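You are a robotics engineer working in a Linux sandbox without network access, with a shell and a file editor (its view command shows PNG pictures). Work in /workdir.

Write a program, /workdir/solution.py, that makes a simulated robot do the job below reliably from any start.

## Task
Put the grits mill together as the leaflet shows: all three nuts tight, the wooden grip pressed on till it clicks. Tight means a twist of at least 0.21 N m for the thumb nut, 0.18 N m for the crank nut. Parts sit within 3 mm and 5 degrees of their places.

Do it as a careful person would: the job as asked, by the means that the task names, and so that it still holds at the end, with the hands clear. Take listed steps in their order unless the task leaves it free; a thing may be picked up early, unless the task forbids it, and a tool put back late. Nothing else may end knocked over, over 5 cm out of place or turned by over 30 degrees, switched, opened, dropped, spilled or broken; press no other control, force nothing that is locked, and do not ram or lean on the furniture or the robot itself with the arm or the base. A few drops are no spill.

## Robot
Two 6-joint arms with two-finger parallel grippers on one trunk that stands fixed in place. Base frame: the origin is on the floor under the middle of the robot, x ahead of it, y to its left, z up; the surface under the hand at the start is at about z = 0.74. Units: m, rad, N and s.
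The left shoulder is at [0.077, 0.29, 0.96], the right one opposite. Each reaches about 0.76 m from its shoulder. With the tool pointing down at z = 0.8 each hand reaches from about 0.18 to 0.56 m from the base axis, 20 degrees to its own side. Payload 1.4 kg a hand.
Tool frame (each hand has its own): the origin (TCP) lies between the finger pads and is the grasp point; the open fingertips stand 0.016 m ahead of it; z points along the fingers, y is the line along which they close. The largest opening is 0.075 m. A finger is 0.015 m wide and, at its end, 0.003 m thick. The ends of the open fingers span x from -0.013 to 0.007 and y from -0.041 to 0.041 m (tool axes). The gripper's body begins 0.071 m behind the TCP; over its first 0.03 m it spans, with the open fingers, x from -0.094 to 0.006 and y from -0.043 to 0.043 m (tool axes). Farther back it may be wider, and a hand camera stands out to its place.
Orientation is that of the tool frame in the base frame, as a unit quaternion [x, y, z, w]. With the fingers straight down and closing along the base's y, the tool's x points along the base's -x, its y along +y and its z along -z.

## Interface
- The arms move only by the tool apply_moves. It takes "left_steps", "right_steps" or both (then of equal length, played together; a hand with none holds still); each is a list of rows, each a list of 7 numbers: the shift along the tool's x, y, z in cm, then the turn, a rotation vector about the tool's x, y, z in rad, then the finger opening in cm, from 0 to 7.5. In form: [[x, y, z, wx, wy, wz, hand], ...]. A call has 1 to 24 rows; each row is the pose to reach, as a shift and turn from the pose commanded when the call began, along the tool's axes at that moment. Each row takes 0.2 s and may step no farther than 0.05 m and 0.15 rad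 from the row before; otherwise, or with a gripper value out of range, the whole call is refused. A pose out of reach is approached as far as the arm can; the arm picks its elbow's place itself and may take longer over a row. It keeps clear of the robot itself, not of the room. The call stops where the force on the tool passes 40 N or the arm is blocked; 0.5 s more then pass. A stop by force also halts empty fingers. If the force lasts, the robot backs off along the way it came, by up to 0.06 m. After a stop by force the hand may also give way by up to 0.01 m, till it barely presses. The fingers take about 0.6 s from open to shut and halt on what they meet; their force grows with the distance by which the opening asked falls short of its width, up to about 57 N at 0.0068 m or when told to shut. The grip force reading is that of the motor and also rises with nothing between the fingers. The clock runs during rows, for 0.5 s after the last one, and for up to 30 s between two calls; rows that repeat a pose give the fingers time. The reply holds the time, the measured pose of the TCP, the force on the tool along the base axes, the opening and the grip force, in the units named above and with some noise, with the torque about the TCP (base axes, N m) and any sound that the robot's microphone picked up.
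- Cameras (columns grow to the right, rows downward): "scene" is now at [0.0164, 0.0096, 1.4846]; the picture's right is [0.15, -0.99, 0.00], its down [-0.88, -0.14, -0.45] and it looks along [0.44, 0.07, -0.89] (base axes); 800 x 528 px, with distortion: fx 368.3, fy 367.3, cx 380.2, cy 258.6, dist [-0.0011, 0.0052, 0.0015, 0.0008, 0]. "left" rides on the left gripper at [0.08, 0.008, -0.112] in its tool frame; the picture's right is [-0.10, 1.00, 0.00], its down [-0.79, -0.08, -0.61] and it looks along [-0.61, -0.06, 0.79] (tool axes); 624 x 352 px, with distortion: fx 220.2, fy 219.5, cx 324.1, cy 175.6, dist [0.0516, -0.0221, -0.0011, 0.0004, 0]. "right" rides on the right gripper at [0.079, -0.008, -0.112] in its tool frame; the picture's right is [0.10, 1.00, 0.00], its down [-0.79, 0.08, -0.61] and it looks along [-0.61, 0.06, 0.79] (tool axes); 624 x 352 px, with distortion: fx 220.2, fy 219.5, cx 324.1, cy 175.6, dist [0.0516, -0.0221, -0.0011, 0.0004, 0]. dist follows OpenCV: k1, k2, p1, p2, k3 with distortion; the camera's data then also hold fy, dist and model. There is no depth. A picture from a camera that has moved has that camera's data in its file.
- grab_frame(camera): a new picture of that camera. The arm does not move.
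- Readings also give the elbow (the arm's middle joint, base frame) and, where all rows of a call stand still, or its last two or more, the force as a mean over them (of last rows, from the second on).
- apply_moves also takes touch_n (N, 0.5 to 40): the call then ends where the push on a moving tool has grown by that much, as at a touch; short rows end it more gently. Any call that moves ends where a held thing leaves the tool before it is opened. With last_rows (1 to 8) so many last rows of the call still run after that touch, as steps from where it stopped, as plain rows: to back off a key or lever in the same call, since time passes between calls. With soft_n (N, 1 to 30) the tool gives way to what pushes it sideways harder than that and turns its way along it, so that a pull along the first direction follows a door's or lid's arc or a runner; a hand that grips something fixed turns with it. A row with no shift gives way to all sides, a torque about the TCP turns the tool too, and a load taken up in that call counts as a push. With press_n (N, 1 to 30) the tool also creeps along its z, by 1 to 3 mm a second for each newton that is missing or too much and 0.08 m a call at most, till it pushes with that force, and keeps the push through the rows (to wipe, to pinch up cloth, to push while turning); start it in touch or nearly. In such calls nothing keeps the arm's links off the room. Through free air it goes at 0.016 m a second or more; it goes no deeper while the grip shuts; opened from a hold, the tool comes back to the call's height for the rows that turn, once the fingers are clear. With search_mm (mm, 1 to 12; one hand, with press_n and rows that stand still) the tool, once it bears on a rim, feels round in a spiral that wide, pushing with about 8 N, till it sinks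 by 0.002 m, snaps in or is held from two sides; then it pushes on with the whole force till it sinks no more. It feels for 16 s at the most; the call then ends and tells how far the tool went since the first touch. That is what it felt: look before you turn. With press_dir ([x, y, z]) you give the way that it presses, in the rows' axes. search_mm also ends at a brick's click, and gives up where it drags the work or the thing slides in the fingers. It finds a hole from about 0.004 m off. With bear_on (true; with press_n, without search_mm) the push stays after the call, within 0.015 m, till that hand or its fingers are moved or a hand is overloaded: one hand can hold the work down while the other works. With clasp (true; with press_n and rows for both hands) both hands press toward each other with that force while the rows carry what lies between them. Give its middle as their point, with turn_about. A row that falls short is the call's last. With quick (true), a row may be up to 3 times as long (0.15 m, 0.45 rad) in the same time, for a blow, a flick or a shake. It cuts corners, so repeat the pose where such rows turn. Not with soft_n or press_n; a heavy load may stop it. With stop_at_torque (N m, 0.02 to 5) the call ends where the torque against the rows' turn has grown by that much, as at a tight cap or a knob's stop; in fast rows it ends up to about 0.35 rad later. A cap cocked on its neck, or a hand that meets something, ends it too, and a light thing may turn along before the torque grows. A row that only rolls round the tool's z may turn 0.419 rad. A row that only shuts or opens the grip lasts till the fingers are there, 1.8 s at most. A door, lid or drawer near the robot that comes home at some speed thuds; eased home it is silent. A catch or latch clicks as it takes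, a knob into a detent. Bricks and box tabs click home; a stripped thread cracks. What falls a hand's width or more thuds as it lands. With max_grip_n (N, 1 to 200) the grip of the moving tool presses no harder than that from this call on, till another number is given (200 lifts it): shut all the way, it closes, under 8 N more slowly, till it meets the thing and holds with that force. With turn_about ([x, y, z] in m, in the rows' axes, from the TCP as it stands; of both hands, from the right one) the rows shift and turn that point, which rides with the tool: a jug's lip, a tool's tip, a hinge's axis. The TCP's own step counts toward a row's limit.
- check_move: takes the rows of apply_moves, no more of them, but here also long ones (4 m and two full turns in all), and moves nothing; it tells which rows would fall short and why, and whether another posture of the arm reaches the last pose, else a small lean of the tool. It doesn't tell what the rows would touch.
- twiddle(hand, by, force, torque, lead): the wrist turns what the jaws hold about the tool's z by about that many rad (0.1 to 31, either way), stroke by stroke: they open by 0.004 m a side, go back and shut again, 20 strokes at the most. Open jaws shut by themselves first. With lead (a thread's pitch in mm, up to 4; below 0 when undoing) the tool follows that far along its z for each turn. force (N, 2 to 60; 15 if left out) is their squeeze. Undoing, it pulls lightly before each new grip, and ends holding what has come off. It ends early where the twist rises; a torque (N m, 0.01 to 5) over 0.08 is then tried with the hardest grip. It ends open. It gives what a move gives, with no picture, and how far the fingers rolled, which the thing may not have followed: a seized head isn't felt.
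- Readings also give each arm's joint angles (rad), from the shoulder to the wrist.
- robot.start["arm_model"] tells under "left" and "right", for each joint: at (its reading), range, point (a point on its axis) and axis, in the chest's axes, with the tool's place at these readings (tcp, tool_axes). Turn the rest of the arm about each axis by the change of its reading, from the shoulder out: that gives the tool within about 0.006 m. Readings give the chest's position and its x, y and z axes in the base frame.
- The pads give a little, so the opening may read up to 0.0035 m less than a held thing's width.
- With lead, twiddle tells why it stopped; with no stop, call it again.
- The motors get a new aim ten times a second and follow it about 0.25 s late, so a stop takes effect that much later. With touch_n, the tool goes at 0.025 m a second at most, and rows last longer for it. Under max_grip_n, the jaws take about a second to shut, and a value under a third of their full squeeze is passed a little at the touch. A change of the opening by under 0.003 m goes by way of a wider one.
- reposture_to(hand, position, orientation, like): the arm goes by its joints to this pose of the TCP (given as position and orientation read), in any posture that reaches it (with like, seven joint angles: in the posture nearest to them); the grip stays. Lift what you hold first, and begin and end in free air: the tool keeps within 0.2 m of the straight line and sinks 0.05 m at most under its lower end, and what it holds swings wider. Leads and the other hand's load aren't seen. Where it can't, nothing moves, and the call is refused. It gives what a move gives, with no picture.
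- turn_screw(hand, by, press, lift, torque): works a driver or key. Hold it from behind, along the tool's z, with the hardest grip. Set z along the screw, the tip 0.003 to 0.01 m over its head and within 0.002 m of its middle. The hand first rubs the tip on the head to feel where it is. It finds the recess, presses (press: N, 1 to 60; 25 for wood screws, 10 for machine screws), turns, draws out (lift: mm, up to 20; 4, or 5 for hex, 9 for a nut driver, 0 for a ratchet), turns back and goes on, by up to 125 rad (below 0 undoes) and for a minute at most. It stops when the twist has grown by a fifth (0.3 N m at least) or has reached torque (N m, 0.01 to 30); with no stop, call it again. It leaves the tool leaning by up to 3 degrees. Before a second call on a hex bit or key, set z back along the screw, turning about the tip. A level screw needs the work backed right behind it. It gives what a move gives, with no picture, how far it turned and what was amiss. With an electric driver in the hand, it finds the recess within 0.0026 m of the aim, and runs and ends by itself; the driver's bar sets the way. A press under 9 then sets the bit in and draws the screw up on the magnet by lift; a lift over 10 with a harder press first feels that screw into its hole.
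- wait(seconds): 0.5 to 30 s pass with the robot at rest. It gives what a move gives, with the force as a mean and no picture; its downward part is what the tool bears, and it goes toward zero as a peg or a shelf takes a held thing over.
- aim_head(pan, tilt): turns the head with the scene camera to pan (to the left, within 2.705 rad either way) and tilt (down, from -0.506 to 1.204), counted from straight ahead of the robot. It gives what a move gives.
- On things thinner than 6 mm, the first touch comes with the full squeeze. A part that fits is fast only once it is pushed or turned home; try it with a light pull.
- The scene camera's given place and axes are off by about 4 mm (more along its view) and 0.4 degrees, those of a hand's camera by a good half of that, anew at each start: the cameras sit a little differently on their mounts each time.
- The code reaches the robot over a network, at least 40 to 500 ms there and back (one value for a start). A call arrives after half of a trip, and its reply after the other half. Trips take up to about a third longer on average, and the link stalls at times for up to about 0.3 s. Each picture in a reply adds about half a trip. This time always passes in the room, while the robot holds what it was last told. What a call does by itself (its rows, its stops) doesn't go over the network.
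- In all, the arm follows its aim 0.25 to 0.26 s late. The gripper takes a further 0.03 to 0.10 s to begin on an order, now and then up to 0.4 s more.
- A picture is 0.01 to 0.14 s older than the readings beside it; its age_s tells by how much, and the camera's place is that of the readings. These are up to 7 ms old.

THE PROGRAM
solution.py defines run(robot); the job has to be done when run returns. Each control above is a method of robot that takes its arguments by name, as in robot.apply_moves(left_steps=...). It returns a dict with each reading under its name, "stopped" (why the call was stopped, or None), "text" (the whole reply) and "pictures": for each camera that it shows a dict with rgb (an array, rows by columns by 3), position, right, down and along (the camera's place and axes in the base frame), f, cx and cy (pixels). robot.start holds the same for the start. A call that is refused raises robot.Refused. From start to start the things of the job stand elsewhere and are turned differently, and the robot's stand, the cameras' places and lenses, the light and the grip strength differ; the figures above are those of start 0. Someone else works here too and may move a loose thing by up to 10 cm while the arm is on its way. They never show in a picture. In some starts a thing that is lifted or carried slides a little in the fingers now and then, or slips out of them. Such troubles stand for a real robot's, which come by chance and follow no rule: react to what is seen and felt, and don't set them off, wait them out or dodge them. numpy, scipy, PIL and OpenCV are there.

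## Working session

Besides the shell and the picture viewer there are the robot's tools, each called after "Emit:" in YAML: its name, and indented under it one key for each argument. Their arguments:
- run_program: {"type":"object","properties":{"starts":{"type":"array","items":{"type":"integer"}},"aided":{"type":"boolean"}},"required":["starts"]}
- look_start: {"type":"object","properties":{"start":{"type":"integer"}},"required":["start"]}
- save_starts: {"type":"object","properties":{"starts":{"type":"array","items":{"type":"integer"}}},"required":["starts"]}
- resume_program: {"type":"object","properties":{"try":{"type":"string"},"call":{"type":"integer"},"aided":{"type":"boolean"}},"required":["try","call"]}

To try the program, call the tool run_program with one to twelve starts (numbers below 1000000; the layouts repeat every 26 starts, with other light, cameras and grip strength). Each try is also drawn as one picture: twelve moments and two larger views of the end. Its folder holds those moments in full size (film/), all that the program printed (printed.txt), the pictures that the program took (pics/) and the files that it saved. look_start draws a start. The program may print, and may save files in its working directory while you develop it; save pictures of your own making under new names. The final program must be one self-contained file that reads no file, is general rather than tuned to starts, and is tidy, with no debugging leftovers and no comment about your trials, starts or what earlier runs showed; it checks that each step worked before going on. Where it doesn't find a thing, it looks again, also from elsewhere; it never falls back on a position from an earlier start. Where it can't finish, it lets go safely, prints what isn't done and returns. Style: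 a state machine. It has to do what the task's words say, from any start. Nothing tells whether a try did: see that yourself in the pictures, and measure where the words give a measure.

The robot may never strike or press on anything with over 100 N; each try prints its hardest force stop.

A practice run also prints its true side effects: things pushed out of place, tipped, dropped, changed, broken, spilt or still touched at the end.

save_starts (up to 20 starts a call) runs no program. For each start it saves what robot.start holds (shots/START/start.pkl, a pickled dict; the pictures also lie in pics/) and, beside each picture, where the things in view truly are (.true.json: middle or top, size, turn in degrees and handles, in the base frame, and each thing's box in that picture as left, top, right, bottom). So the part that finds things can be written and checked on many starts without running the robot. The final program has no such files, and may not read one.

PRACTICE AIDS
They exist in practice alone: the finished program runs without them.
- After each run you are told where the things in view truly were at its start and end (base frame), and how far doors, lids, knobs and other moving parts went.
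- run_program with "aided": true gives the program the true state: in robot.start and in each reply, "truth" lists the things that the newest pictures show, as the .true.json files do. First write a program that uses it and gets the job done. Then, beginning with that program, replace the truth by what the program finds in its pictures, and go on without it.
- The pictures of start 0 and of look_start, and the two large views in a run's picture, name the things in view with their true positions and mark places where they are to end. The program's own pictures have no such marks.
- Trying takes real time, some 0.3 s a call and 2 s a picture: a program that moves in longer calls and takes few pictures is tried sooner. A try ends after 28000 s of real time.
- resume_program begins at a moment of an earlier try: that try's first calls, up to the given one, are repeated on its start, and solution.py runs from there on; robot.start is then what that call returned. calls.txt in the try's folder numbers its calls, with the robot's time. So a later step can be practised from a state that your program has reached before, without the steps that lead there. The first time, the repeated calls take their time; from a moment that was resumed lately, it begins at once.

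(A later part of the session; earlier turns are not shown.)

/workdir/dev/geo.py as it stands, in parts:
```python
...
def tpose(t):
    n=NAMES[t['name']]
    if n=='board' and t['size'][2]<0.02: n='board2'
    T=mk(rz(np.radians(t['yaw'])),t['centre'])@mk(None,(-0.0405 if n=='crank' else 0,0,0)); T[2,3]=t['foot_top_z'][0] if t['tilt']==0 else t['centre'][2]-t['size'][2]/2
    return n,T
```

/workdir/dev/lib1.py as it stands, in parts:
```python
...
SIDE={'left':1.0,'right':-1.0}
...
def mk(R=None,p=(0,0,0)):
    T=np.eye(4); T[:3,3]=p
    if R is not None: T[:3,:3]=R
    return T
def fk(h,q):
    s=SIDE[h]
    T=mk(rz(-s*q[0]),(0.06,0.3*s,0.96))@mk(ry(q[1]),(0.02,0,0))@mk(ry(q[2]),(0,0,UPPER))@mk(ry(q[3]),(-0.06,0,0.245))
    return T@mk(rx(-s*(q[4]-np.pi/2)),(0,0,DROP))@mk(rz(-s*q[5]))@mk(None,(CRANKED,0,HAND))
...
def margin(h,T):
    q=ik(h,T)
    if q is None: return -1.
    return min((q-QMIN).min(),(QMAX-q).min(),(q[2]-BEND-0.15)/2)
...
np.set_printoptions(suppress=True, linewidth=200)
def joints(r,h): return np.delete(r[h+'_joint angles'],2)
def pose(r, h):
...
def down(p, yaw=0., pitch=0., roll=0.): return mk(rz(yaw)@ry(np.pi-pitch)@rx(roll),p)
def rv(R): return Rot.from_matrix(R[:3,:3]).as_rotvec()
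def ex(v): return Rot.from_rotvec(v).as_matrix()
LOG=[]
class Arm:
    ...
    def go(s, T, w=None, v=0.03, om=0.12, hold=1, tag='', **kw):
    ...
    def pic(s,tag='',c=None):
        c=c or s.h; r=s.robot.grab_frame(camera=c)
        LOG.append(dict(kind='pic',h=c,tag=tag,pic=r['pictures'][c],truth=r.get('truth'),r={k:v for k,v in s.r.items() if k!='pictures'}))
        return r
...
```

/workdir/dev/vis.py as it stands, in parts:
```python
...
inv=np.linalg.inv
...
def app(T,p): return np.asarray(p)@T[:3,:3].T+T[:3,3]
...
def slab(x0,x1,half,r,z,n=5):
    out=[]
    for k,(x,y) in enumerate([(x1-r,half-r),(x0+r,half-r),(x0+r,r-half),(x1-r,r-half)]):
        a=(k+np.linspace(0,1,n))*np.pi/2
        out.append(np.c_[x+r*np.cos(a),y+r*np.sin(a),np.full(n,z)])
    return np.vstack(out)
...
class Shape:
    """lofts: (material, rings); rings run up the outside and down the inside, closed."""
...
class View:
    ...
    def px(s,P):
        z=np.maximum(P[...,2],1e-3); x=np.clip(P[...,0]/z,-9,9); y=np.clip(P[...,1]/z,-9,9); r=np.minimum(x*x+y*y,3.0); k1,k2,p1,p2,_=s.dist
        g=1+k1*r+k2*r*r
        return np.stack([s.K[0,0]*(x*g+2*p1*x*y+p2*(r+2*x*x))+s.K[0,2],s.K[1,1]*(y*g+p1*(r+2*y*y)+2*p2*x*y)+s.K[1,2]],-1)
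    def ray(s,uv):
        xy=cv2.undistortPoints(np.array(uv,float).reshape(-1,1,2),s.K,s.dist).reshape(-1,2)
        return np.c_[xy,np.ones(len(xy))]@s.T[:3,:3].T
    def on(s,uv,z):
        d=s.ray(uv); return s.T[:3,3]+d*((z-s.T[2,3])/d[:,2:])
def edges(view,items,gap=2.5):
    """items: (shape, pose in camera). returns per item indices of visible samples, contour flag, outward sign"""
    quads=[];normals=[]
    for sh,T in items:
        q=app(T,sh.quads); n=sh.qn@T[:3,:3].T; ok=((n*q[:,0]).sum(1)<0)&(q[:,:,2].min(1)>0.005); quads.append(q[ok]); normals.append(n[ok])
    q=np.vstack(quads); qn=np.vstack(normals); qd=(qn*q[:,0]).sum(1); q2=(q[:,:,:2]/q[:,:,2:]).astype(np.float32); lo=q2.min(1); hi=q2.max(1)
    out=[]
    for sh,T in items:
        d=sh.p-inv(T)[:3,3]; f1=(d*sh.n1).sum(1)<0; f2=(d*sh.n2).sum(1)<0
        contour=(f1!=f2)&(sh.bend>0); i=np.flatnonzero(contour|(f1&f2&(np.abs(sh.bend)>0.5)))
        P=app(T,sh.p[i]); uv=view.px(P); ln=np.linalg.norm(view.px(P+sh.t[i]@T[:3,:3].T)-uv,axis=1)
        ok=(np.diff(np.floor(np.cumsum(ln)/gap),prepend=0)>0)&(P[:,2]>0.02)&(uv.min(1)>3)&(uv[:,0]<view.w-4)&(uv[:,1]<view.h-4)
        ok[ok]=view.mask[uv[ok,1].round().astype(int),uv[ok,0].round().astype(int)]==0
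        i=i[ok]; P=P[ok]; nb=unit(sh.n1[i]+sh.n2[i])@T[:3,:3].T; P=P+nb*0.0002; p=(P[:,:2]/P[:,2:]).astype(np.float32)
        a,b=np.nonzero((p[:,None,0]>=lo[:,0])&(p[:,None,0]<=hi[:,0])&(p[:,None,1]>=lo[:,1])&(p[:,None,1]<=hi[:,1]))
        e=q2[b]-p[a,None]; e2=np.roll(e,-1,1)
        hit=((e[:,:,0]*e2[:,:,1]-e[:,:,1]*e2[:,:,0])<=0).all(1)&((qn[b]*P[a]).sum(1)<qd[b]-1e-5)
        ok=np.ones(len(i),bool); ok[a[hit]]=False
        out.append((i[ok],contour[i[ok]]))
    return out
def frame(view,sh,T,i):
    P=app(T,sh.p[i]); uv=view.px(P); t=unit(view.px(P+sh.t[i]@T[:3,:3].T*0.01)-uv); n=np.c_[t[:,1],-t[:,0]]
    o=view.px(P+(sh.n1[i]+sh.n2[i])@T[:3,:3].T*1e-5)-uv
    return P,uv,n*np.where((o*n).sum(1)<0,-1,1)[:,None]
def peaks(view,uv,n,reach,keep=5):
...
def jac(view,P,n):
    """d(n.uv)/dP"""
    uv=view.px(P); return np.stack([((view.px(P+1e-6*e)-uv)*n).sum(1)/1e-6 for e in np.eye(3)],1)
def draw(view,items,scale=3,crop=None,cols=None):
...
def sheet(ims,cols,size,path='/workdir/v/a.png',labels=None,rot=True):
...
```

View /workdir/v/a.png

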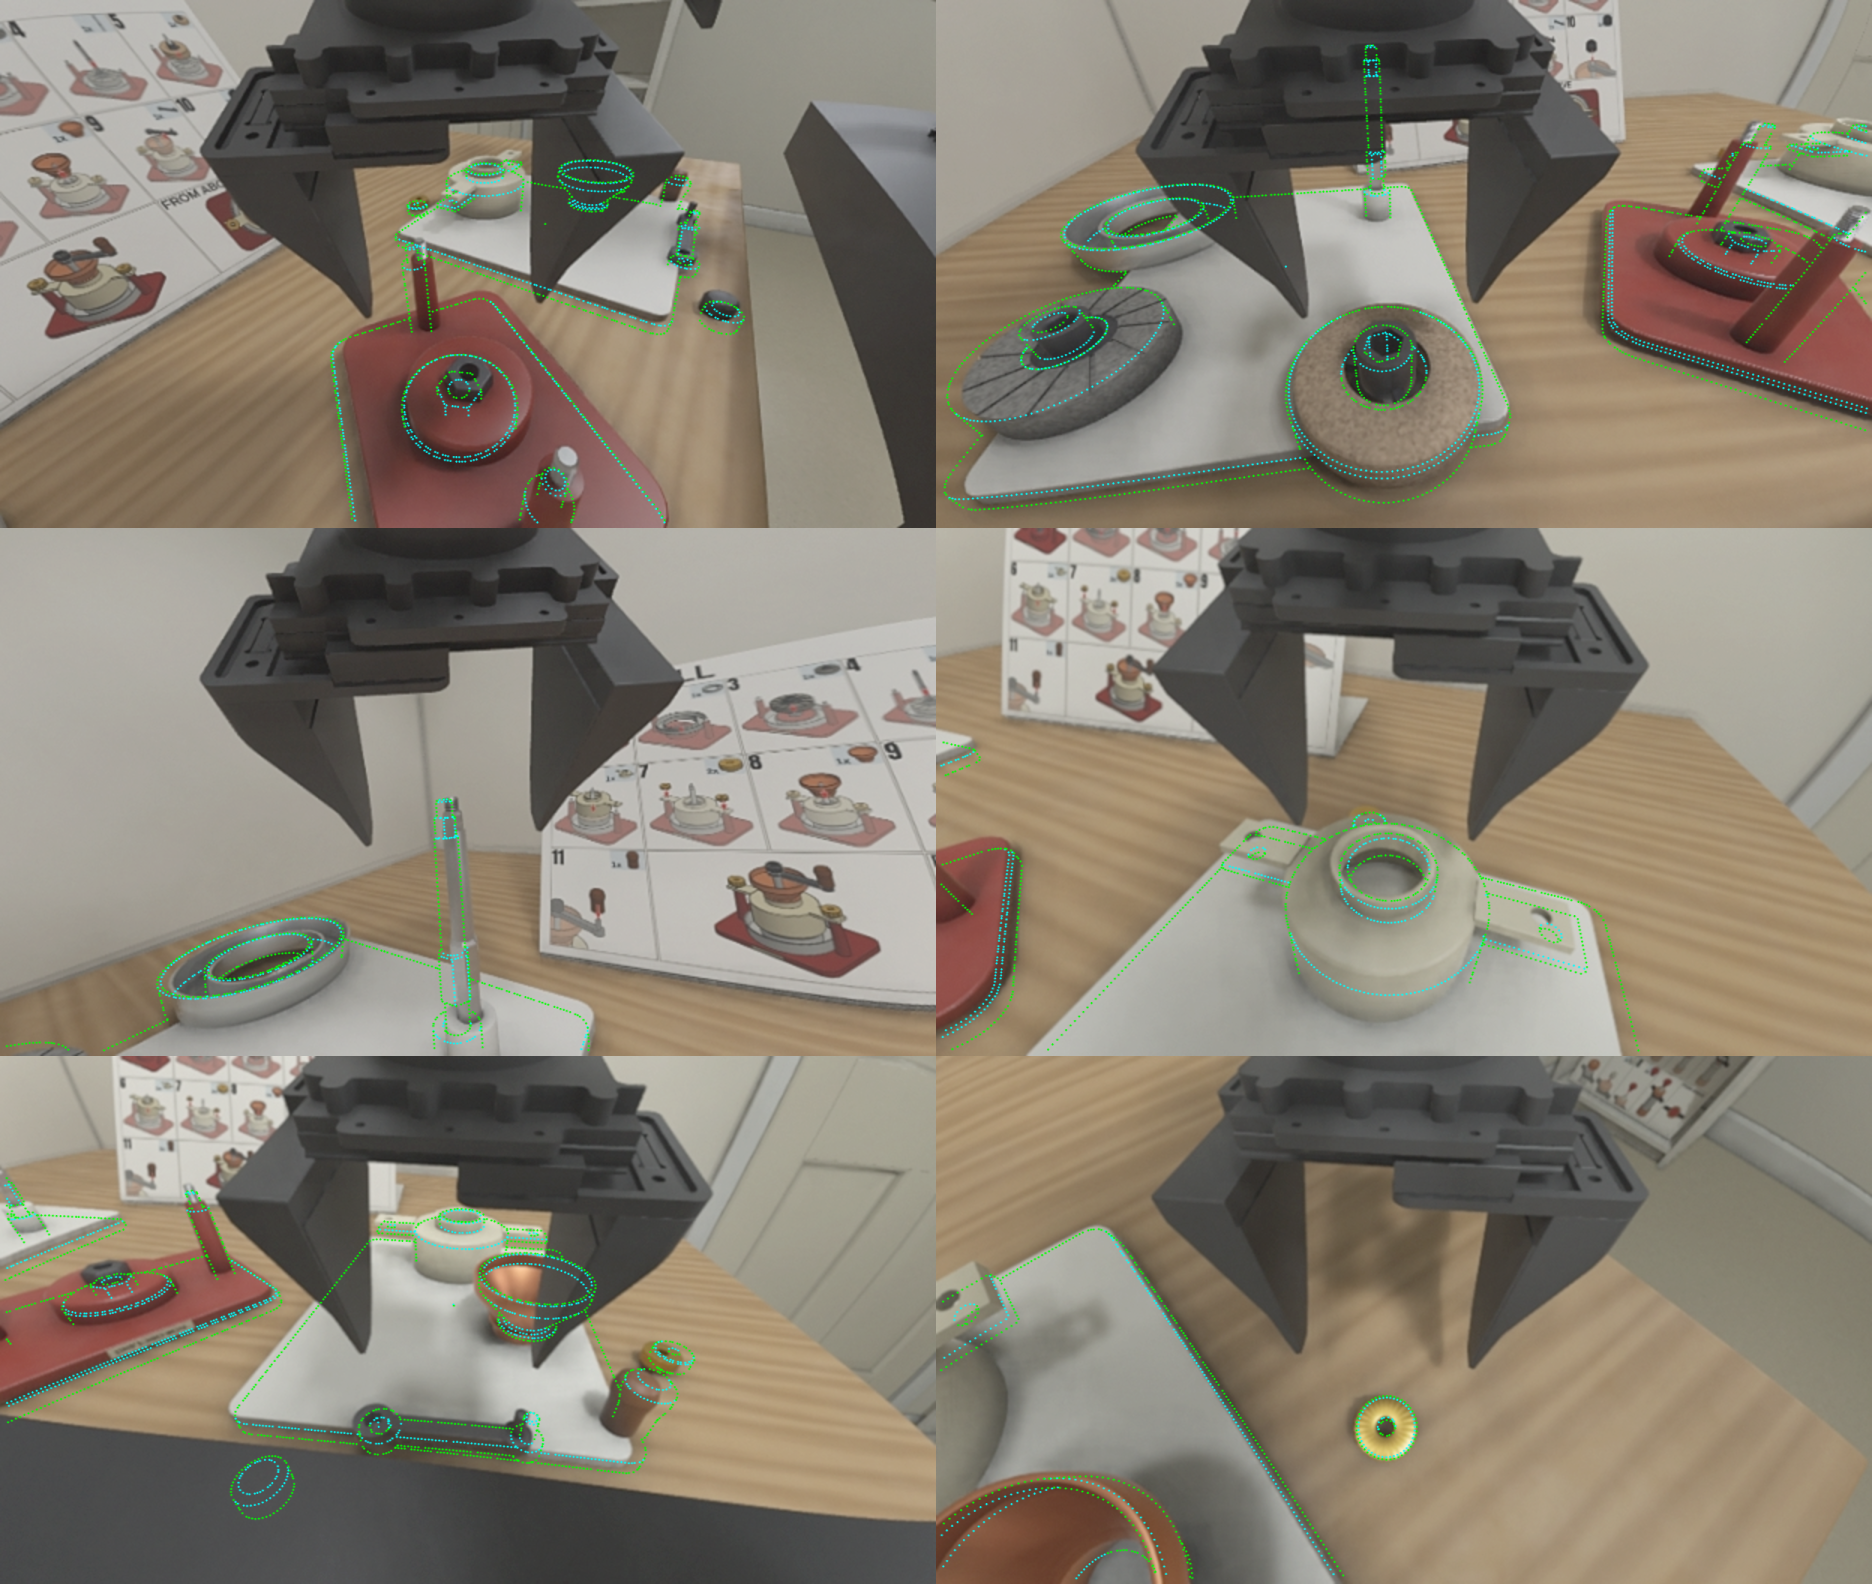

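```bash
cd /workdir; cat >> dev/lib1.py <<'EOF'
def can(A,T):
    if margin(A.h,T)<0.03: return False
    D=np.linalg.inv(A.cmd)@T; a=rv(D); t=D[:3,3]
    if min(margin(A.h,A.cmd@mk(ex(a*i/8),t*i/8)) for i in range(9))<0.02: return False
    r=A.robot.check_move(**{A.h+'_steps':[[float(x) for x in [*(t*100*i/8),*(a*i/8),A.w]] for i in range(1,9)]})
    LOG.append(dict(kind='check',h=A.h,T=T,text=r['text'],keys=list(r.keys())))
    return 'short' not in r['text']
import builtins
def print(*a):
    with open('out.txt','a') as f: builtins.print(*a,file=f)
EOF
cat dev/lib1.py > solution.py; cat >> solution.py <<'EOF'
def main(robot):
    L=Arm(robot,'left'); R=Arm(robot,'right'); t0=time.time(); print('begin',t0)
    rng=np.random.default_rng(int(robot.start['left_position'][1]*1e4))
    R.go(down([0.25,-0.5,0.95],-0.6)); L.go(down([0.25,0.5,0.95],0.6)); L.pic('scene','scene')
    for A in (L,R):
        s=SIDE[A.h]; n=0
        while n<22:
            az=s*rng.uniform(-0.9,0.3); r=rng.uniform(0.25,0.55); yaw=az+rng.uniform(-1.3,1.3)
            T=down([0.06+r*np.cos(az),0.3*s+r*np.sin(az),rng.uniform(0.92,0.95) if A is L else rng.uniform(0.87,0.92)],yaw,rng.uniform(-0.3,0.5),rng.uniform(-0.2,0.2))
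            if T[0,3]<0.25 or not can(A,T): continue
            A.go(T,w=[7.5,7.5,6,4.5,3,1.5,0.0][n%7],v=0.045,om=0.145,hold=2); A.pic('r'); n+=1
        A.go(down([0.25,0.5*s,0.95],0.6*s),w=7.5)
    R.go(down([0.36,-0.07,0.92],1.2,0.6))
    for yaw in (0,0.5,-0.6):
        T=down([0.37,0.04,0.87],yaw,0)
        if can(L,T): L.go(T); R.r=L.r; R.pic('other')
    print('real',time.time()-t0)
EOF
```

```text
(no output)
```

Emit:
run_program:
  starts: [0,22,25]
  aided: true

```text
start 0: the program ran to its end; ended at 152 s after 147 calls; force stops 0; side effects: none; picture: runs/005_start0/film.png
truly, at the start (base frame, m): grits mill base middle [0.347, 0.074, 0.789], turned -34.0 degrees; meal pan middle [0.474, 0.516, 0.761], turned 105.0 degrees; bed stone middle [0.317, 0.49, 0.767], turned 29.0 degrees; mill spindle middle [0.474, 0.313, 0.821], turned -89.0 degrees; runner stone middle [0.277, 0.324, 0.769], turned -77.0 degrees; stone case middle [0.483, -0.205, 0.779], turned -90.0 degrees; hopper middle [0.361, -0.27, 0.777], turned 153.0 degrees; mill crank middle [0.246, -0.216, 0.764], turned -89.0 degrees; thumb nut middle [0.344, -0.382, 0.747], turned 30.0 degrees; thumb nut middle [0.57, -0.164, 0.747], turned -134.0 degrees; crank nut middle [0.212, -0.122, 0.748], turned 1.0 degrees; crank grip middle [0.271, -0.326, 0.77], turned 6.0 degrees; white board middle [0.395, -0.205, 0.745], turned -90.0 degrees; white board middle [0.402, 0.392, 0.76], turned -89.0 degrees; leaflet middle [0.734, 0.133, 0.873], turned -82.0 degrees
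truly, at the end (base frame, m): grits mill base middle [0.347, 0.074, 0.789], turned -34.0 degrees; meal pan middle [0.474, 0.516, 0.761], turned 105.0 degrees; bed stone middle [0.317, 0.49, 0.767], turned 29.0 degrees; runner stone middle [0.277, 0.324, 0.769], turned -77.0 degrees; stone case middle [0.483, -0.205, 0.779], turned -90.0 degrees; hopper middle [0.361, -0.27, 0.777], turned 153.0 degrees; mill crank middle [0.246, -0.216, 0.764], turned -89.0 degrees; thumb nut middle [0.344, -0.382, 0.747], turned 30.0 degrees; thumb nut middle [0.57, -0.164, 0.747], turned -134.0 degrees; crank nut middle [0.212, -0.122, 0.748], turned 1.0 degrees; crank grip middle [0.271, -0.326, 0.77], turned 6.0 degrees; white board middle [0.395, -0.205, 0.745], turned -90.0 degrees; leaflet middle [0.734, 0.133, 0.873], turned -82.0 degrees; white board middle [0.402, 0.392, 0.76], turned -89.0 degrees

start 22: the program ran to its end; ended at 200 s after 147 calls; force stops 0; side effects: none; picture: runs/005_start22/film.png
truly, at the start (base frame, m): grits mill base middle [0.477, 0.106, 0.789], turned -58.0 degrees; meal pan middle [0.462, 0.532, 0.761], turned 107.0 degrees; bed stone middle [0.25, 0.442, 0.767], turned 20.0 degrees; mill spindle middle [0.457, 0.345, 0.821], turned -89.0 degrees; runner stone middle [0.279, 0.2, 0.759], turned -173.0 degrees; stone case middle [0.513, -0.123, 0.779], turned 11.0 degrees; hopper middle [0.277, 0.022, 0.767], turned -56.0 degrees; mill crank middle [0.383, -0.218, 0.764], turned 4.0 degrees; thumb nut middle [0.255, -0.136, 0.747], turned 47.0 degrees; thumb nut middle [0.396, -0.347, 0.747], turned -57.0 degrees; crank nut middle [0.224, -0.27, 0.748], turned 21.0 degrees; crank grip middle [0.311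, -0.122, 0.77], turned -103.0 degrees; white board middle [0.416, -0.203, 0.745], turned -96.0 degrees; white board middle [0.385, 0.423, 0.76], turned -89.0 degrees
truly, at the end (base frame, m): grits mill base middle [0.477, 0.106, 0.789], turned -58.0 degrees; meal pan middle [0.462, 0.532, 0.761], turned 107.0 degrees; bed stone middle [0.25, 0.442, 0.767], turned 20.0 degrees; mill spindle middle [0.457, 0.345, 0.821], turned -89.0 degrees; runner stone middle [0.279, 0.2, 0.759], turned -173.0 degrees; stone case middle [0.513, -0.123, 0.779], turned 11.0 degrees; hopper middle [0.277, 0.022, 0.767], turned -56.0 degrees; mill crank middle [0.383, -0.218, 0.764], turned 4.0 degrees; thumb nut middle [0.255, -0.136, 0.747], turned 47.0 degrees; thumb nut middle [0.396, -0.347, 0.747], turned -57.0 degrees; crank nut middle [0.224, -0.27, 0.748], turned 21.0 degrees; crank grip middle [0.311, -0.122, 0.77], turned -103.0 degrees; white board middle [0.416, -0.203, 0.745], turned -96.0 degrees; leaflet middle [0.766, 0.058, 0.873], turned -90.0 degrees; white board middle [0.385, 0.423, 0.76], turned -89.0 degrees

start 25: the program ran to its end; ended at 150 s after 147 calls; force stops 0; side effects: none; picture: runs/005_start25/film.png
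truly, at the start (base frame, m): grits mill base middle [0.519, 0.044, 0.789], turned 94.0 degrees; meal pan middle [0.527, 0.358, 0.761], turned -175.0 degrees; bed stone middle [0.339, 0.441, 0.767], turned -116.0 degrees; mill spindle middle [0.491, 0.255, 0.821], turned -93.0 degrees; runner stone middle [0.274, 0.247, 0.769], turned -55.0 degrees; stone case middle [0.529, -0.285, 0.779], turned -103.0 degrees; hopper middle [0.296, 0.042, 0.767], turned -136.0 degrees; mill crank middle [0.334, -0.306, 0.764], turned -150.0 degrees; thumb nut middle [0.26, -0.071, 0.747], turned 18.0 degrees; thumb nut middle [0.583, -0.094, 0.747], turned -89.0 degrees; crank nut middle [0.385, -0.092, 0.748], turned 34.0 degrees; crank grip middle [0.274, -0.127, 0.76], turned -70.0 degrees; white board middle [0.425, 0.339, 0.76], turned -93.0 degrees; white board middle [0.445, -0.255, 0.745], turned -90.0 degrees
truly, at the end (base frame, m): grits mill base middle [0.519, 0.044, 0.789], turned 94.0 degrees; meal pan middle [0.527, 0.358, 0.761], turned -175.0 degrees; bed stone middle [0.339, 0.441, 0.767], turned -116.0 degrees; mill spindle middle [0.491, 0.255, 0.821], turned -93.0 degrees; runner stone middle [0.274, 0.247, 0.769], turned -55.0 degrees; stone case middle [0.529, -0.285, 0.779], turned -103.0 degrees; hopper middle [0.296, 0.042, 0.767], turned -136.0 degrees; mill crank middle [0.334, -0.306, 0.764], turned -150.0 degrees; thumb nut middle [0.26, -0.071, 0.747], turned 18.0 degrees; thumb nut middle [0.583, -0.094, 0.747], turned -89.0 degrees; crank nut middle [0.385, -0.092, 0.748], turned 34.0 degrees; crank grip middle [0.274, -0.127, 0.76], turned -70.0 degrees; white board middle [0.445, -0.255, 0.745], turned -90.0 degrees; white board middle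 [0.425, 0.339, 0.76], turned -93.0 degrees; leaflet middle [0.747, 0.011, 0.873], turned -96.0 degrees
```

```bash
cd /workdir; ls runs; grep -hE "begin|real" runs/*/out.txt; tail -n 8 runs/*_start22/out.txt; python3 - <<'EOF'
import pickle,glob
T={}
for f in sorted(glob.glob('runs/*/log.pkl')):
    for e in pickle.load(open(f,'rb')):
        if e['kind']=='check': T[e['text'][:40]]=e
for e in list(T.values())[:6]: print(e['text'],e['keys'])
EOF
```

```text
003_start0
004_start0
005_start0
005_start22
005_start25
begin 1797946916.4866462
real 179.08495450019836
begin 1797946916.012876
real 211.0689890384674
begin 1797946916.0214834
real 173.58079648017883
r  t 172.8 cmd [ 0.3319 -0.3411  0.916 ] err [ 4.1 -1.  -0.7] [-0.4  0.2  0.8] F [1.4, -1.0, -0.1] [-0.01, 0.01, 0.04] g 0.0 44.0 
r  t 178.2 cmd [ 0.3019 -0.1235  0.9184] err [ 0.2 -4.2 -0.1] [-0.4 -0.3 -0.9] F [-0.4, -0.6, -0.4] [-0.02, -0.01, -0.06] g 0.0748 0.1 
r  t 183.2 cmd [ 0.25 -0.5   0.95] err [0.7 2.  1.1] [-0.1 -0.6  0.9] F [-1.4, 1.9, -1.6] [-0.02, -0.06, 0.03] g 0.0748 0.1 
r  t 187.5 cmd [ 0.36 -0.07  0.92] err [-4.7 -6.5  0.4] [-0.7  0.7 -0.9] F [-1.9, -1.3, -0.4] [0.0, 0.02, -0.01] g 0.0748 0.1 
l  t 192.3 cmd [0.37 0.04 0.87] err [ 0.3 -0.7  4.9] [-0.9 -0.6 -0.6] F [-1.4, 2.8, -1.0] [0.0, -0.06, 0.0] g 0.075 0.0 
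l  t 195.2 cmd [0.37 0.04 0.87] err [-3.3 -0.6 -6.7] [ 0.5  1.4 -1.4] F [2.3, -2.3, 0.0] [-0.02, 0.01, -0.04] g 0.075 0.1 
l  t 199.1 cmd [0.37 0.04 0.87] err [0.3 1.5 4.9] [-0.8 -0.4  1.3] F [-2.2, 2.3, -1.1] [-0.02, -0.02, 0.03] g 0.075 0.1 
real 211.0689890384674
every row is in reach ['stopped', 'text', 'every row is in reach', 'truth', 'pictures']
```

```bash
cd /workdir/dev; cat > t2.py <<'EOF'
from geo import *
import pickle,time
L=[e for e in pickle.load(open('../runs/005_start25/log.pkl','rb')) if e['kind']=='pic']
ims=[(255*(e['pic']['rgb'][:,:,::-1]/255.)**0.55).astype(np.uint8) for e in L[-3:]+[L[7],L[27],L[28]]]
sheet(ims,2,(936,528))
EOF
python3 t2.py
```

```text
(no output)
```

View /workdir/v/a.png

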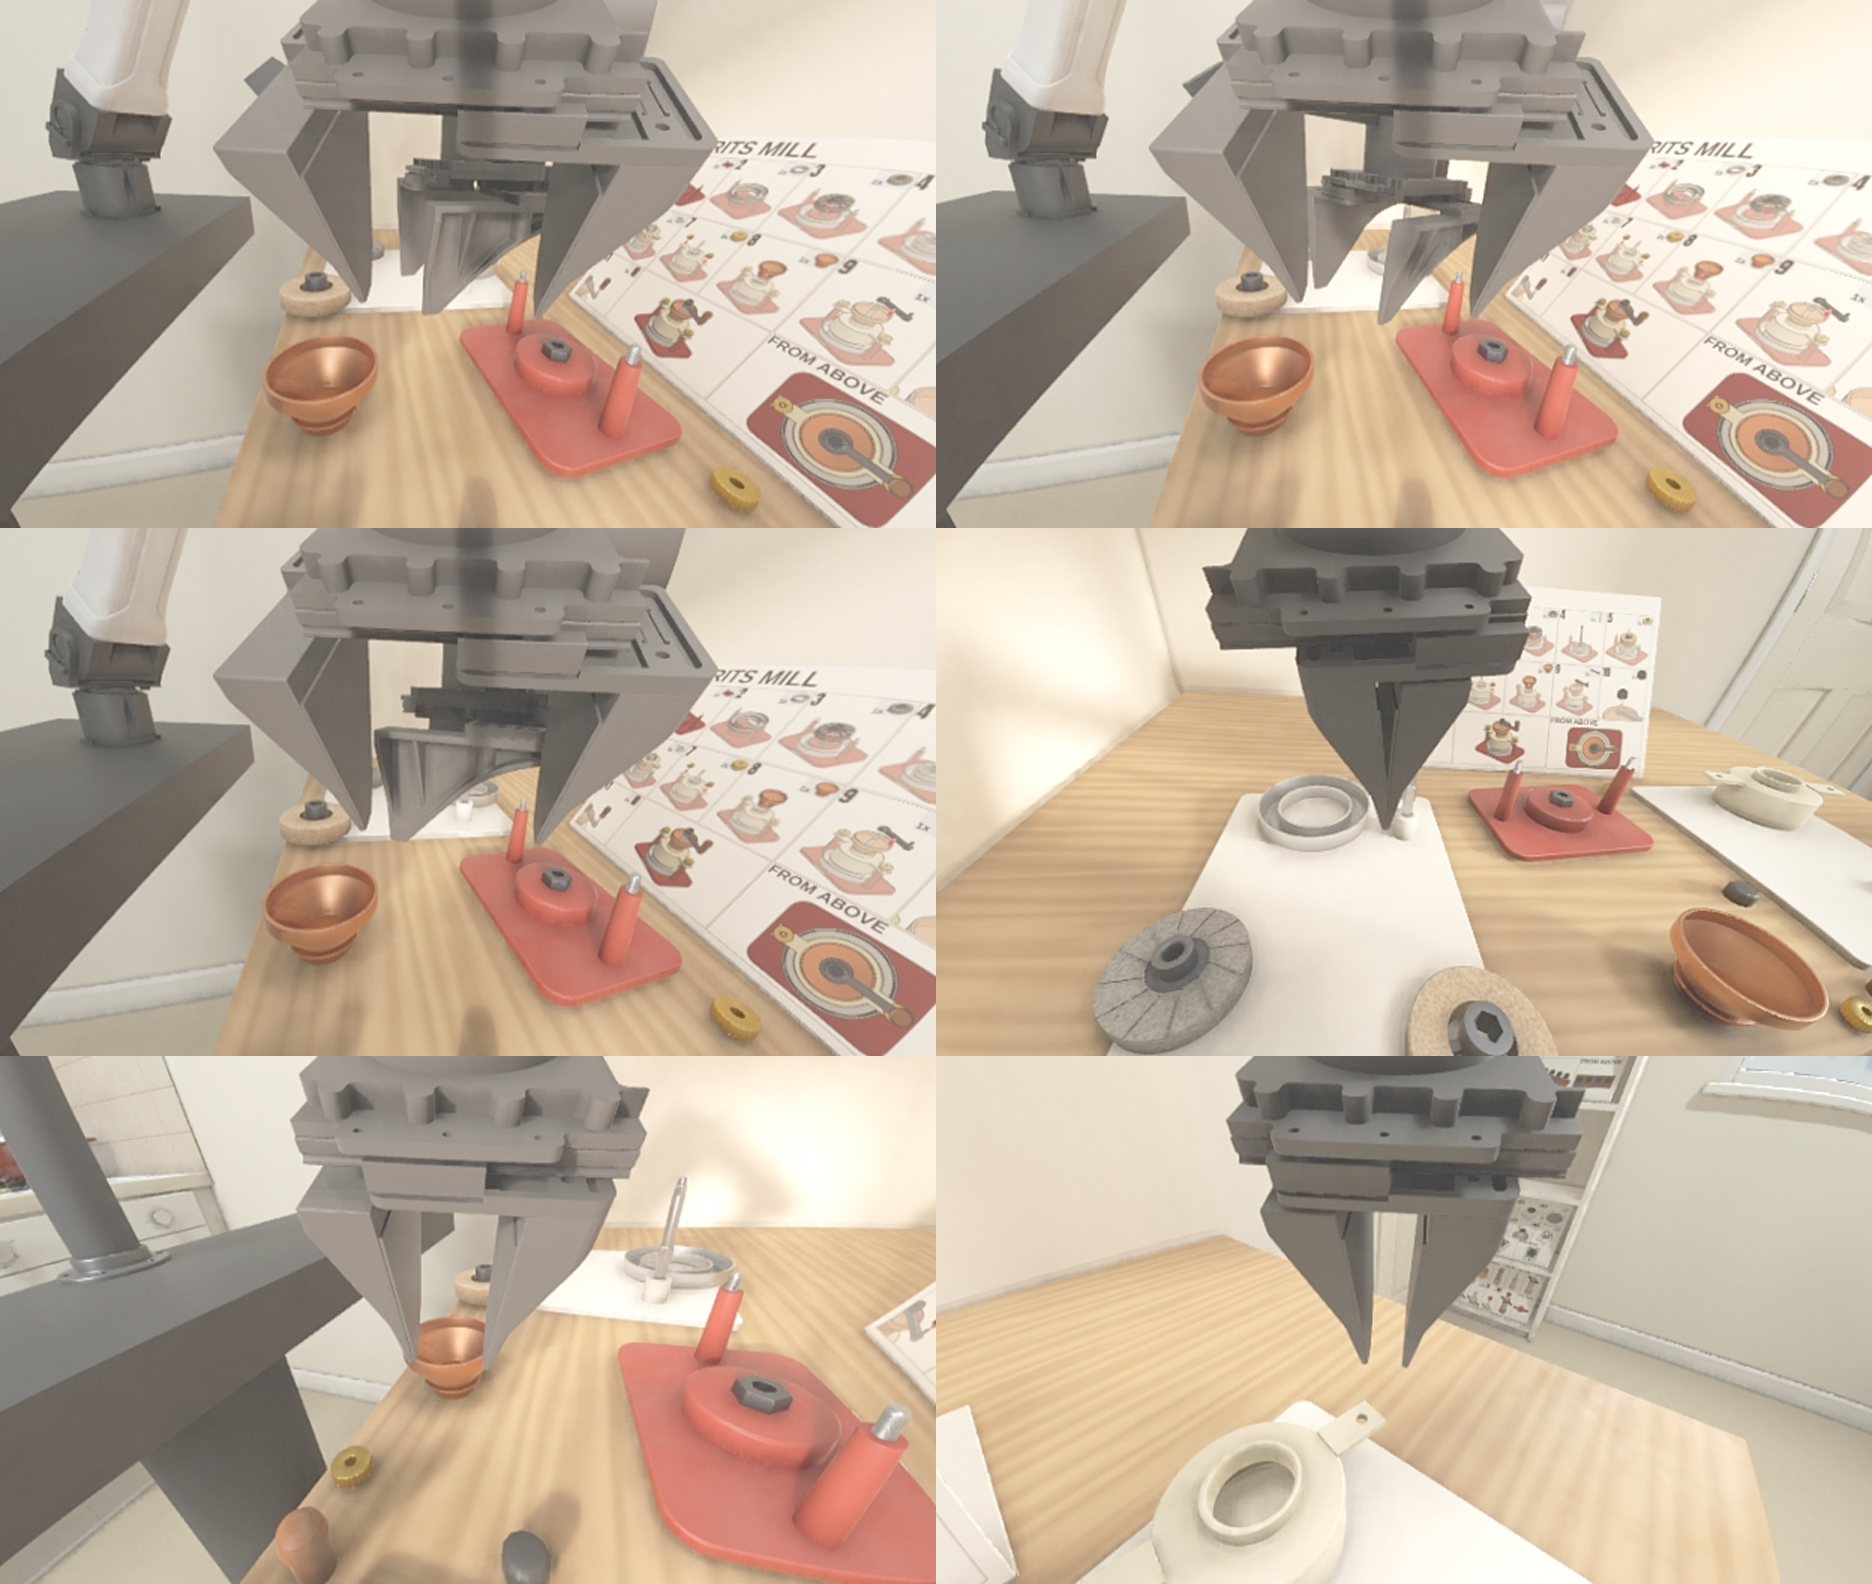

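```bash
cd /workdir/dev; cat > ba.py <<'EOF'
from geo import *
import geo, pickle, time, json, os, glob
np.set_printoptions(suppress=True, linewidth=200)
D['finger']=dict(a0=-6,b0=3,t0=3,a1=-13,b1=6,t1=7,a2=-36,b2=6,t2=17,i2=1,z2=-30,a3=-92,b3=7,t3=25,i3=3,z3=-66,zt=16)
_b=geo.build
def build(n,d,counts=None):
    if n.startswith('finger'):
        s=1 if n=='finger' else -1
        def ring(a,b,i,t,z): return np.array([[a,i*s,z],[b,i*s,z],[b,t*s,z],[a,t*s,z]])[::s]
        g=d
        return Shape([('iron',[ring(-20,-19.9,10,10.1,g['z3']),ring(g['a3'],g['b3'],g['i3'],g['t3'],g['z3']),ring(g['a2'],g['b2'],g['i2'],g['t2'],g['z2']),ring(g['a1'],g['b1'],0,g['t1'],0),ring(g['a0'],g['b0'],0,g['t0'],g['zt']),ring(-2,-1.9,1,1.1,g['zt'])])],counts)
    return _b(n,d,counts)
def dk(n): return n.rstrip('2')
if os.path.exists('dims.json'):
    for k,v in json.load(open('dims.json')).items():
        for a in v:
            if a in D[k]: D[k][a]=v[a]
def shapes(): return {n:build(n,D[dk(n)]) for n in list(D)+['board2','finger2']}
class Node:
    def __init__(s,T,sp,sr): s.T=T.copy(); s.T0=T.copy(); s.w=1/np.r_[np.ones(3)*sp,np.ones(3)*sr]**2
    def off(s): E=inv(s.T0)@s.T; return np.r_[E[:3,3],rv(E)]
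def chain(c):
    T=np.eye(4); fr=[]
    for e in c:
        if isinstance(e,Node): T=T@e.T; fr.append((e,T,1))
        elif isinstance(e,tuple): fr.append((e[0],T,-1)); T=T@inv(e[0].T)
        else: T=T@e
    return T,fr
def toolpose(r,h): return mk(fk(h,np.delete(r[h+'_joint angles'],2))[:3,:3],r[h+'_position'])
def gripmask(v,C,w,S,grow=4):
    m=np.zeros((v.h,v.w),np.uint8)
    for n,s in (('finger',1),('finger2',-1)):
        for q in v.px(app(C@mk(None,(0,s*w/2,0)),S[n].quads)): cv2.fillConvexPoly(m,q.round().astype(np.int32),1)
    b=np.array([[x,y,z] for x in (-0.094,0.007) for y in (-1,1) for z in (-0.066,-0.16)])*[1,max(0.045,w/2+0.026),1]
    cv2.fillConvexPoly(m,cv2.convexHull(v.px(app(C,b)).round().astype(np.int32)),1)
    return cv2.dilate(m,cv2.getStructuringElement(cv2.MORPH_ELLIPSE,(2*grow+1,)*2))
def adjust(obs,sigmas,free=(),dsig=3.0,verbose=True,S=None):
    """obs: list of (view, [(name, chain)])"""
    nodes=[]
    for v,its in obs:
        for n,c in its:
            for e,_,_ in chain(c)[1]:
                if e not in nodes: nodes.append(e)
    col={id(e):6*i for i,e in enumerate(nodes)}; dims=[(n,k) for n in free for k in D[n]] if free and isinstance(free[0],str) else list(free); N=6*len(nodes)+len(dims)
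    d0=np.array([D[n][k] for n,k in dims],float)
    for sg in sigmas:
        if S is None or dims: S=shapes()
        dP={n:[] for n in S}
        for j,(n,k) in enumerate(dims):
            for m in S:
                if dk(m)==n: dP[m].append((6*len(nodes)+j,(build(m,{**D[n],k:D[n][k]+0.01},S[m].counts).p-S[m].p)/0.01))
        Js,Ps,Es=[],[],[]
        for v,its in obs:
            ch=[chain(c) for n,c in its]; v.score={}
            for (n,c),(T,fr),(i,con) in zip(its,ch,edges(v,[(S[n],T) for (n,c),(T,_) in zip(its,ch)])):
                if len(i)==0: continue
                P,uv,nn=frame(v,S[n],T,i); pos,e=peaks(v,uv,nn,int(np.ceil(2.5*sg+1))); g=jac(v,P,nn)
                cols=[];J=[]
                for nd,F,sn in fr:
                    gl=g@F[:3,:3]; J.append(sn*np.c_[gl,np.cross(app(inv(F),P),gl)]); cols+=list(range(col[id(nd)],col[id(nd)]+6))
                for j,d in dP[n]: J.append(((d[i]@T[:3,:3].T)*g).sum(1)[:,None]); cols.append(j)
                Js.append((np.array(cols),np.hstack(J))); Ps.append(pos); Es.append(e*np.where(con,1,0.5)[:,None]); v.score[n]=((e*np.exp(-pos**2/2)).max(1)[con].mean() if con.any() else 0,con.sum())
        w0=np.r_[np.concatenate([e.w for e in nodes]),np.full(len(dims),1/dsig**2)]; x0=np.r_[np.concatenate([e.off() for e in nodes]),np.array([D[n][k] for n,k in dims])-d0]; x=np.zeros(N)
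        for s in (sg,sg*0.8,sg*0.65):
            H=np.diag(w0); b=-w0*x0; tot=cnt=0
            for (cols,J),pos,e in zip(Js,Ps,Es):
                r=pos-(J@x[cols])[:,None]; w=e*e*np.exp(-r*r/(2*s*s)); w/=(w.sum(1)+0.15)[:,None]; tot+=w.sum(); cnt+=len(w); w/=4*(s*s+0.1)
                H[np.ix_(cols,cols)]+=(J.T*w.sum(1))@J; b[cols]+=J.T@(w*pos).sum(1)
            x=np.linalg.solve(H,b)
        for e in nodes: k=col[id(e)]; e.T=e.T@mk(ex(x[k+3:k+6]),x[k:k+3])
        for j,(n,k) in enumerate(dims): D[n][k]=float(D[n][k]+x[6*len(nodes)+j])
        if verbose: print('sg',sg,'inl',round(tot/cnt,3),end='; ')
    return tot/cnt
def save():
    json.dump(D,open('dims.json','w'))
def showd(ns):
    for n in ns: print(n,{k:round(v,1) for k,v in D[n].items()})
EOF
cat > t3.py <<'EOF'
from ba import *
obs=[];nodes={}
def add(key,pic,r,h):
    v=View(pic); C=inv(v.T)@toolpose(r,h); v.mask[235:]=1
    if key not in nodes: nodes[key]=(Node(np.eye(4),0.002,0.004),C)
    nd,C=nodes[key]; w=r[h+'_grip_width']
    obs.append((v,[('finger',[nd,C@mk(None,(0,w/2,0))]),('finger2',[nd,C@mk(None,(0,-w/2,0))])]))
for i in range(26):
    d=pickle.load(open(f'../shots/{i}/start.pkl','rb'))
    for h in SIDE: add((i,h),d['pictures'][h],d,h)
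for i in (0,22,25):
    for e in pickle.load(open(f'../runs/005_start{i}/log.pkl','rb')):
        if e['kind']=='pic' and e['tag']=='r' and 0.01<e['r'][e['h']+'_grip_width']<0.05: add((i,e['h']),e['pic'],e['r'],e['h'])
adjust(obs,[5,4,3,2,1.5,1,1,0.7,0.7],['finger']); showd(['finger']); save()
o=np.array([n.off() for n,C in nodes.values()])*1000; print(o.mean(0).round(2),o.std(0).round(2))
for h in SIDE:
    g=np.array([np.r_[inv(C)[:3,3],rv(inv(C))] for k,(n,C) in nodes.items() if k[1]==h])*1000; t=np.array([np.r_[inv(n.T@C)[:3,3],rv(inv(n.T@C))] for k,(n,C) in nodes.items() if k[1]==h])*1000
    print(h,'given',g.mean(0).round(2),g.std(0).round(2),'fit',t.mean(0).round(2),t.std(0).round(2))
S=shapes()
sheet([draw(v,[(S[n],chain(c)[0]) for n,c in its],4)[480:1050,500:2100] for v,its in [obs[k] for k in (4,9,52,62,80,100)]],2,(940,335))
EOF
time python3 t3.py
```

```text
sg 5 inl 0.745; sg 4 inl 0.737; sg 3 inl 0.716; sg 2 inl 0.695; sg 1.5 inl 0.681; sg 1 inl 0.653; sg 1 inl 0.655; sg 0.7 inl 0.64; sg 0.7 inl 0.64; finger {'a0': -5.5, 'b0': 5.3, 't0': 2.7, 'a1': -18.3, 'b1': 5.4, 't1': 5.2, 'a2': -30.2, 'b2': 5.2, 't2': 7.6, 'i2': 0.9, 'z2': -12.7, 'a3': -84.1, 'b3': 5.4, 't3': 31.6, 'i3': 4.3, 'z3': -70.5, 'zt': 14.1}
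[ 0.02 -0.17  0.13  0.17 -0.85 -0.75] [1.35 1.22 2.71 1.46 1.64 2.39]
left given [  79.08    7.82 -112.56 -496.24 -547.83 1601.25] [0.65 0.67 0.2  1.14 1.23 1.18] fit [  79.09    7.94 -112.91 -496.57 -547.73 1601.04] [1.95 1.21 2.18 1.73 1.63 2.02]
right given [  79.61   -7.46 -112.6  -533.08 -483.65 1415.39] [0.68 0.65 0.19 1.42 1.08 1.48] fit [  79.46   -7.6  -112.65 -534.67 -482.36 1416.42] [1.69 1.12 2.24 2.08 1.83 2.1 ]
real	0m5.797s
user	0m4.941s
sys	0m1.003s
```

View /workdir/v/a.png

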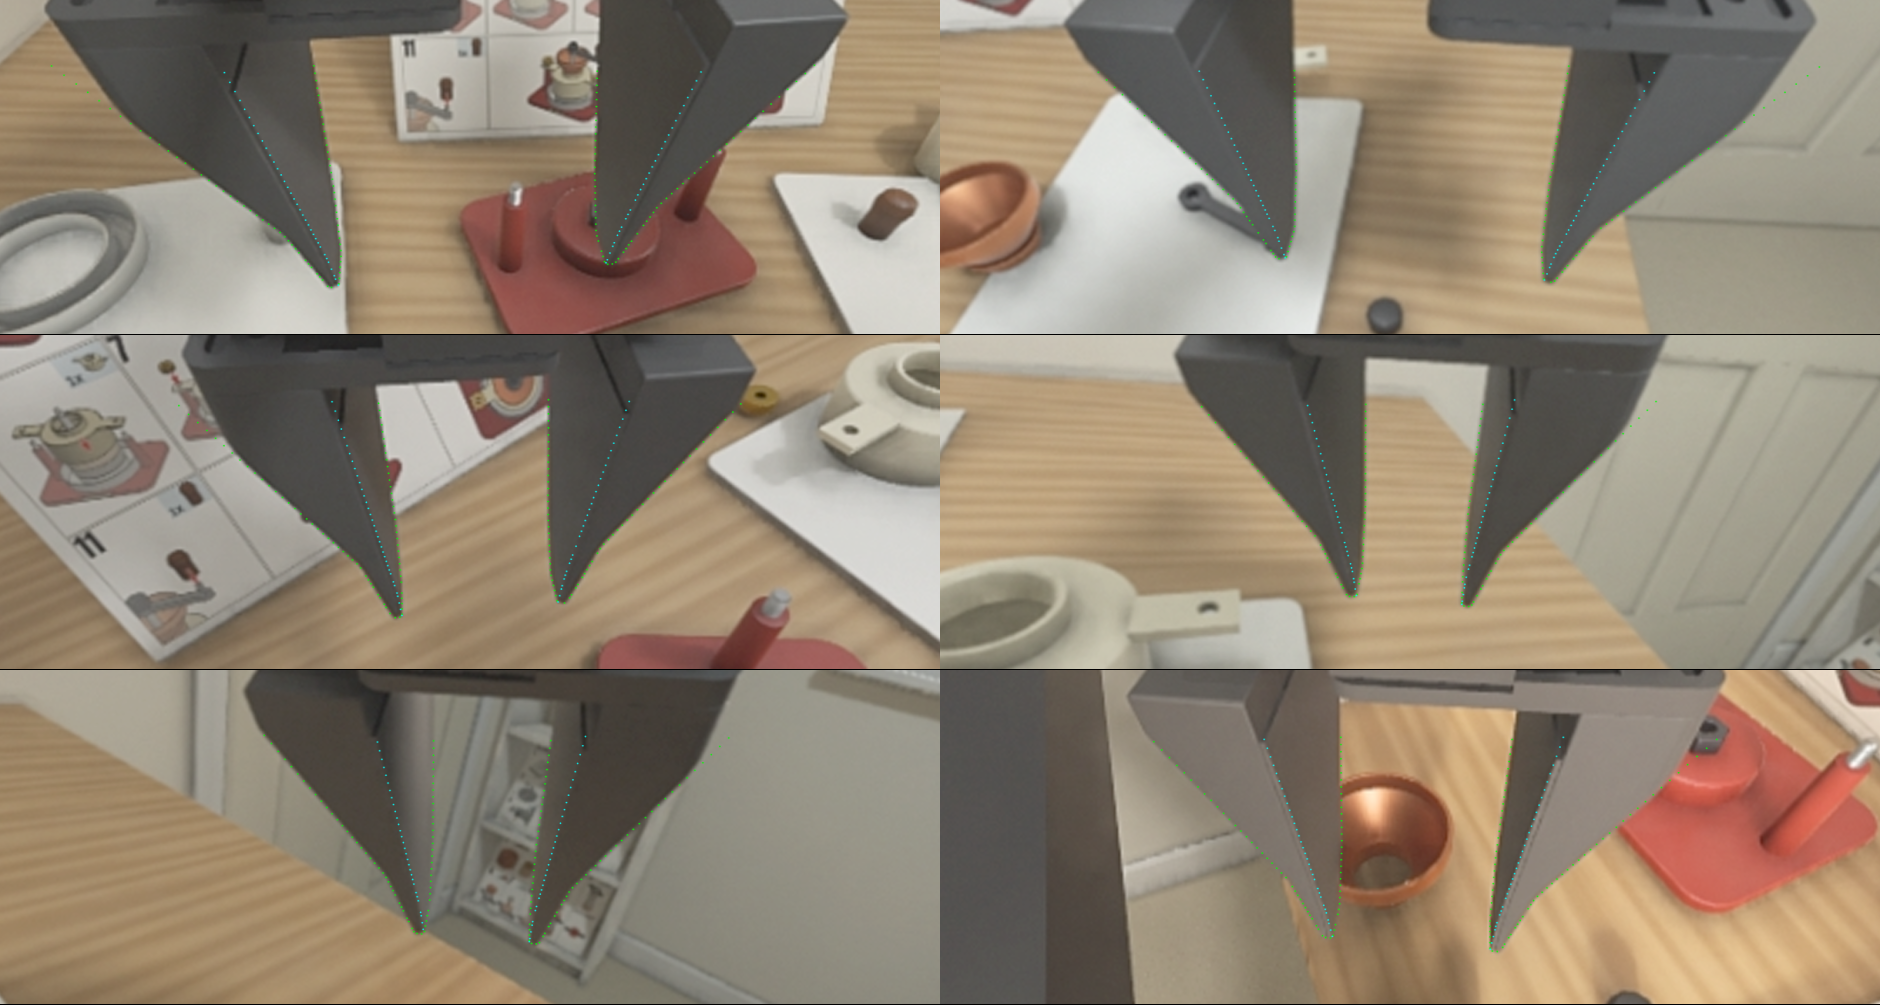

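```bash
cd /workdir/dev; sed -i 's/P=P+nb\*0.0002; p=/P=P+nb*0.0002; P=P-unit(P)*0.0012; p=/' vis.py
cat > t4.py <<'EOF'
from ba import *
import sys
D['base'].update(t=10,pz=28,hz=38,poz=80,por=8); D['case'].update(e0=40,e1=45)
S=shapes()
PLAT=Shape([('iron',[slab(-300,150,500,1,850,2),slab(-300,150,500,1,895,2),slab(-1,1,1,.5,895,2),slab(-1,1,1,.5,850,2)])])
def load(st,files):
    tr=json.load(open(f'../shots/{st%26}/pics/000_scene.true.json'))['things']
    W=[(n,Node(T,[0.0004,0.0004,0.0002],[0.001,0.001,0.005])) for n,T in (tpose(t) for t in tr if t['name']!='leaflet')]
    out=[]
    E=[e for f in files for e in pickle.load(open(f,'rb')) if e['kind']=='pic' and e['h']!='scene' and e['tag']!='other']
    for h in SIDE:
        nd=Node(np.eye(4),0.002,0.003); fo=[]; Eh=[e for e in E if e['h']==h]
        for e in Eh:
            v=View(e['pic']); C=inv(v.T)@toolpose(e['r'],h); v.mask[225:]=1; w=e['r'][h+'_grip_width']
            if w>0.01: fo.append((v,[('finger',[nd,C@mk(None,(0,w/2,0))]),('finger2',[nd,C@mk(None,(0,-w/2,0))])]))
        adjust(fo,[4,3,2,1,1,0.7],verbose=False,S=S); C=nd.T@C
        for e in Eh:
            v=View(e['pic']); v.hand=h; v.st=st; v.r=e['r']; v.mask=gripmask(v,C,e['r'][h+'_grip_width'],S); v.C=C
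            g=np.stack(np.meshgrid(np.arange(0,v.w,4),np.arange(0,v.h,4)),-1).reshape(-1,2); p=v.on(g,0.85) ; d=v.ray(g)
            v.mask|=cv2.resize(((p[:,0]<0.17)&(d[:,2]<0)).reshape(v.h//4,-1).astype(np.uint8),(v.w,v.h))
            v.node=Node(toolpose(e['r'],h),0.008,0.05); del v.img
            out.append((v,[(n,[C,(v.node,),o]) for n,o in W]))
    return out
def fixed(o): return (o[0],[(n,[c[0],c[1],c[2].T]) for n,c in o[1]])
if __name__=='__main__':
    obs=load(0,['../runs/004_start0/log.pkl','../runs/005_start0/log.pkl'])+load(22,['../runs/005_start22/log.pkl'])+load(25,['../runs/005_start25/log.pkl'])
    last={}
    for o in obs:
        v=o[0]; best=(0,None)
        for E in [np.eye(4)]+last.get((v.st,v.hand),[])[-1:]:
            v.node.T=v.node.T0@E
            try: sc=adjust([fixed(o)],[12,9,6,4,2.5,1.5,1],verbose=False,S=S)
            except Exception as x: sc=0.01
            if sc>best[0]: best=(sc,v.node.T)
        v.sc,v.node.T=best
        if v.sc>0.3: last.setdefault((v.st,v.hand),[]).append(inv(v.node.T0)@v.node.T)
    print(np.array([o[0].sc for o in obs]).round(2))
    pickle.dump(obs,open('/tmp/obs.pkl','wb'))
EOF
time python3 t4.py
```

```text
[0.45 0.49 0.46 0.55 0.57 0.46 0.48 0.54 0.53 0.56 0.48 0.49 0.47 0.47 0.5  0.54 0.49 0.47 0.51 0.52 0.6  0.51 0.56 0.49 0.49 0.54 0.48 0.53 0.55 0.48 0.53 0.37 0.45 0.46 0.47 0.5  0.49 0.48 0.5
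 0.48 0.41 0.45 0.44 0.42 0.42 0.52 0.42 0.48 0.39 0.46 0.47 0.44 0.85 0.48 0.48 0.38 0.39 0.42 0.44 0.47 0.46 0.43 0.01 0.51 0.47 0.43 0.42 0.39 0.39 0.4  0.43 0.44 0.49 0.47 0.45 0.41 0.42 0.45
 0.42 0.4  0.43 0.39 0.44 0.46 0.45 0.49 0.43 0.42 0.39 0.49 0.63 0.5  0.45 0.49 0.42 0.73 0.52 0.54 0.49 0.5  0.48 0.51 0.51 0.53 0.53 0.55 0.57 0.47 0.53 0.49 0.54 0.57 0.54 0.53 0.57 0.48 0.55
 0.54 0.59 0.56 0.57 0.49 0.56 0.51 0.52 0.53 0.57 0.57 0.55 0.51 0.47 0.42 0.5  0.48 0.44 0.48 0.52 0.55 0.54 0.5  0.53 0.47 0.58 0.53 0.51 0.54 0.54 0.48 0.46 0.55 0.52 0.51]
real	1m42.720s
user	1m40.689s
sys	0m1.455s
```

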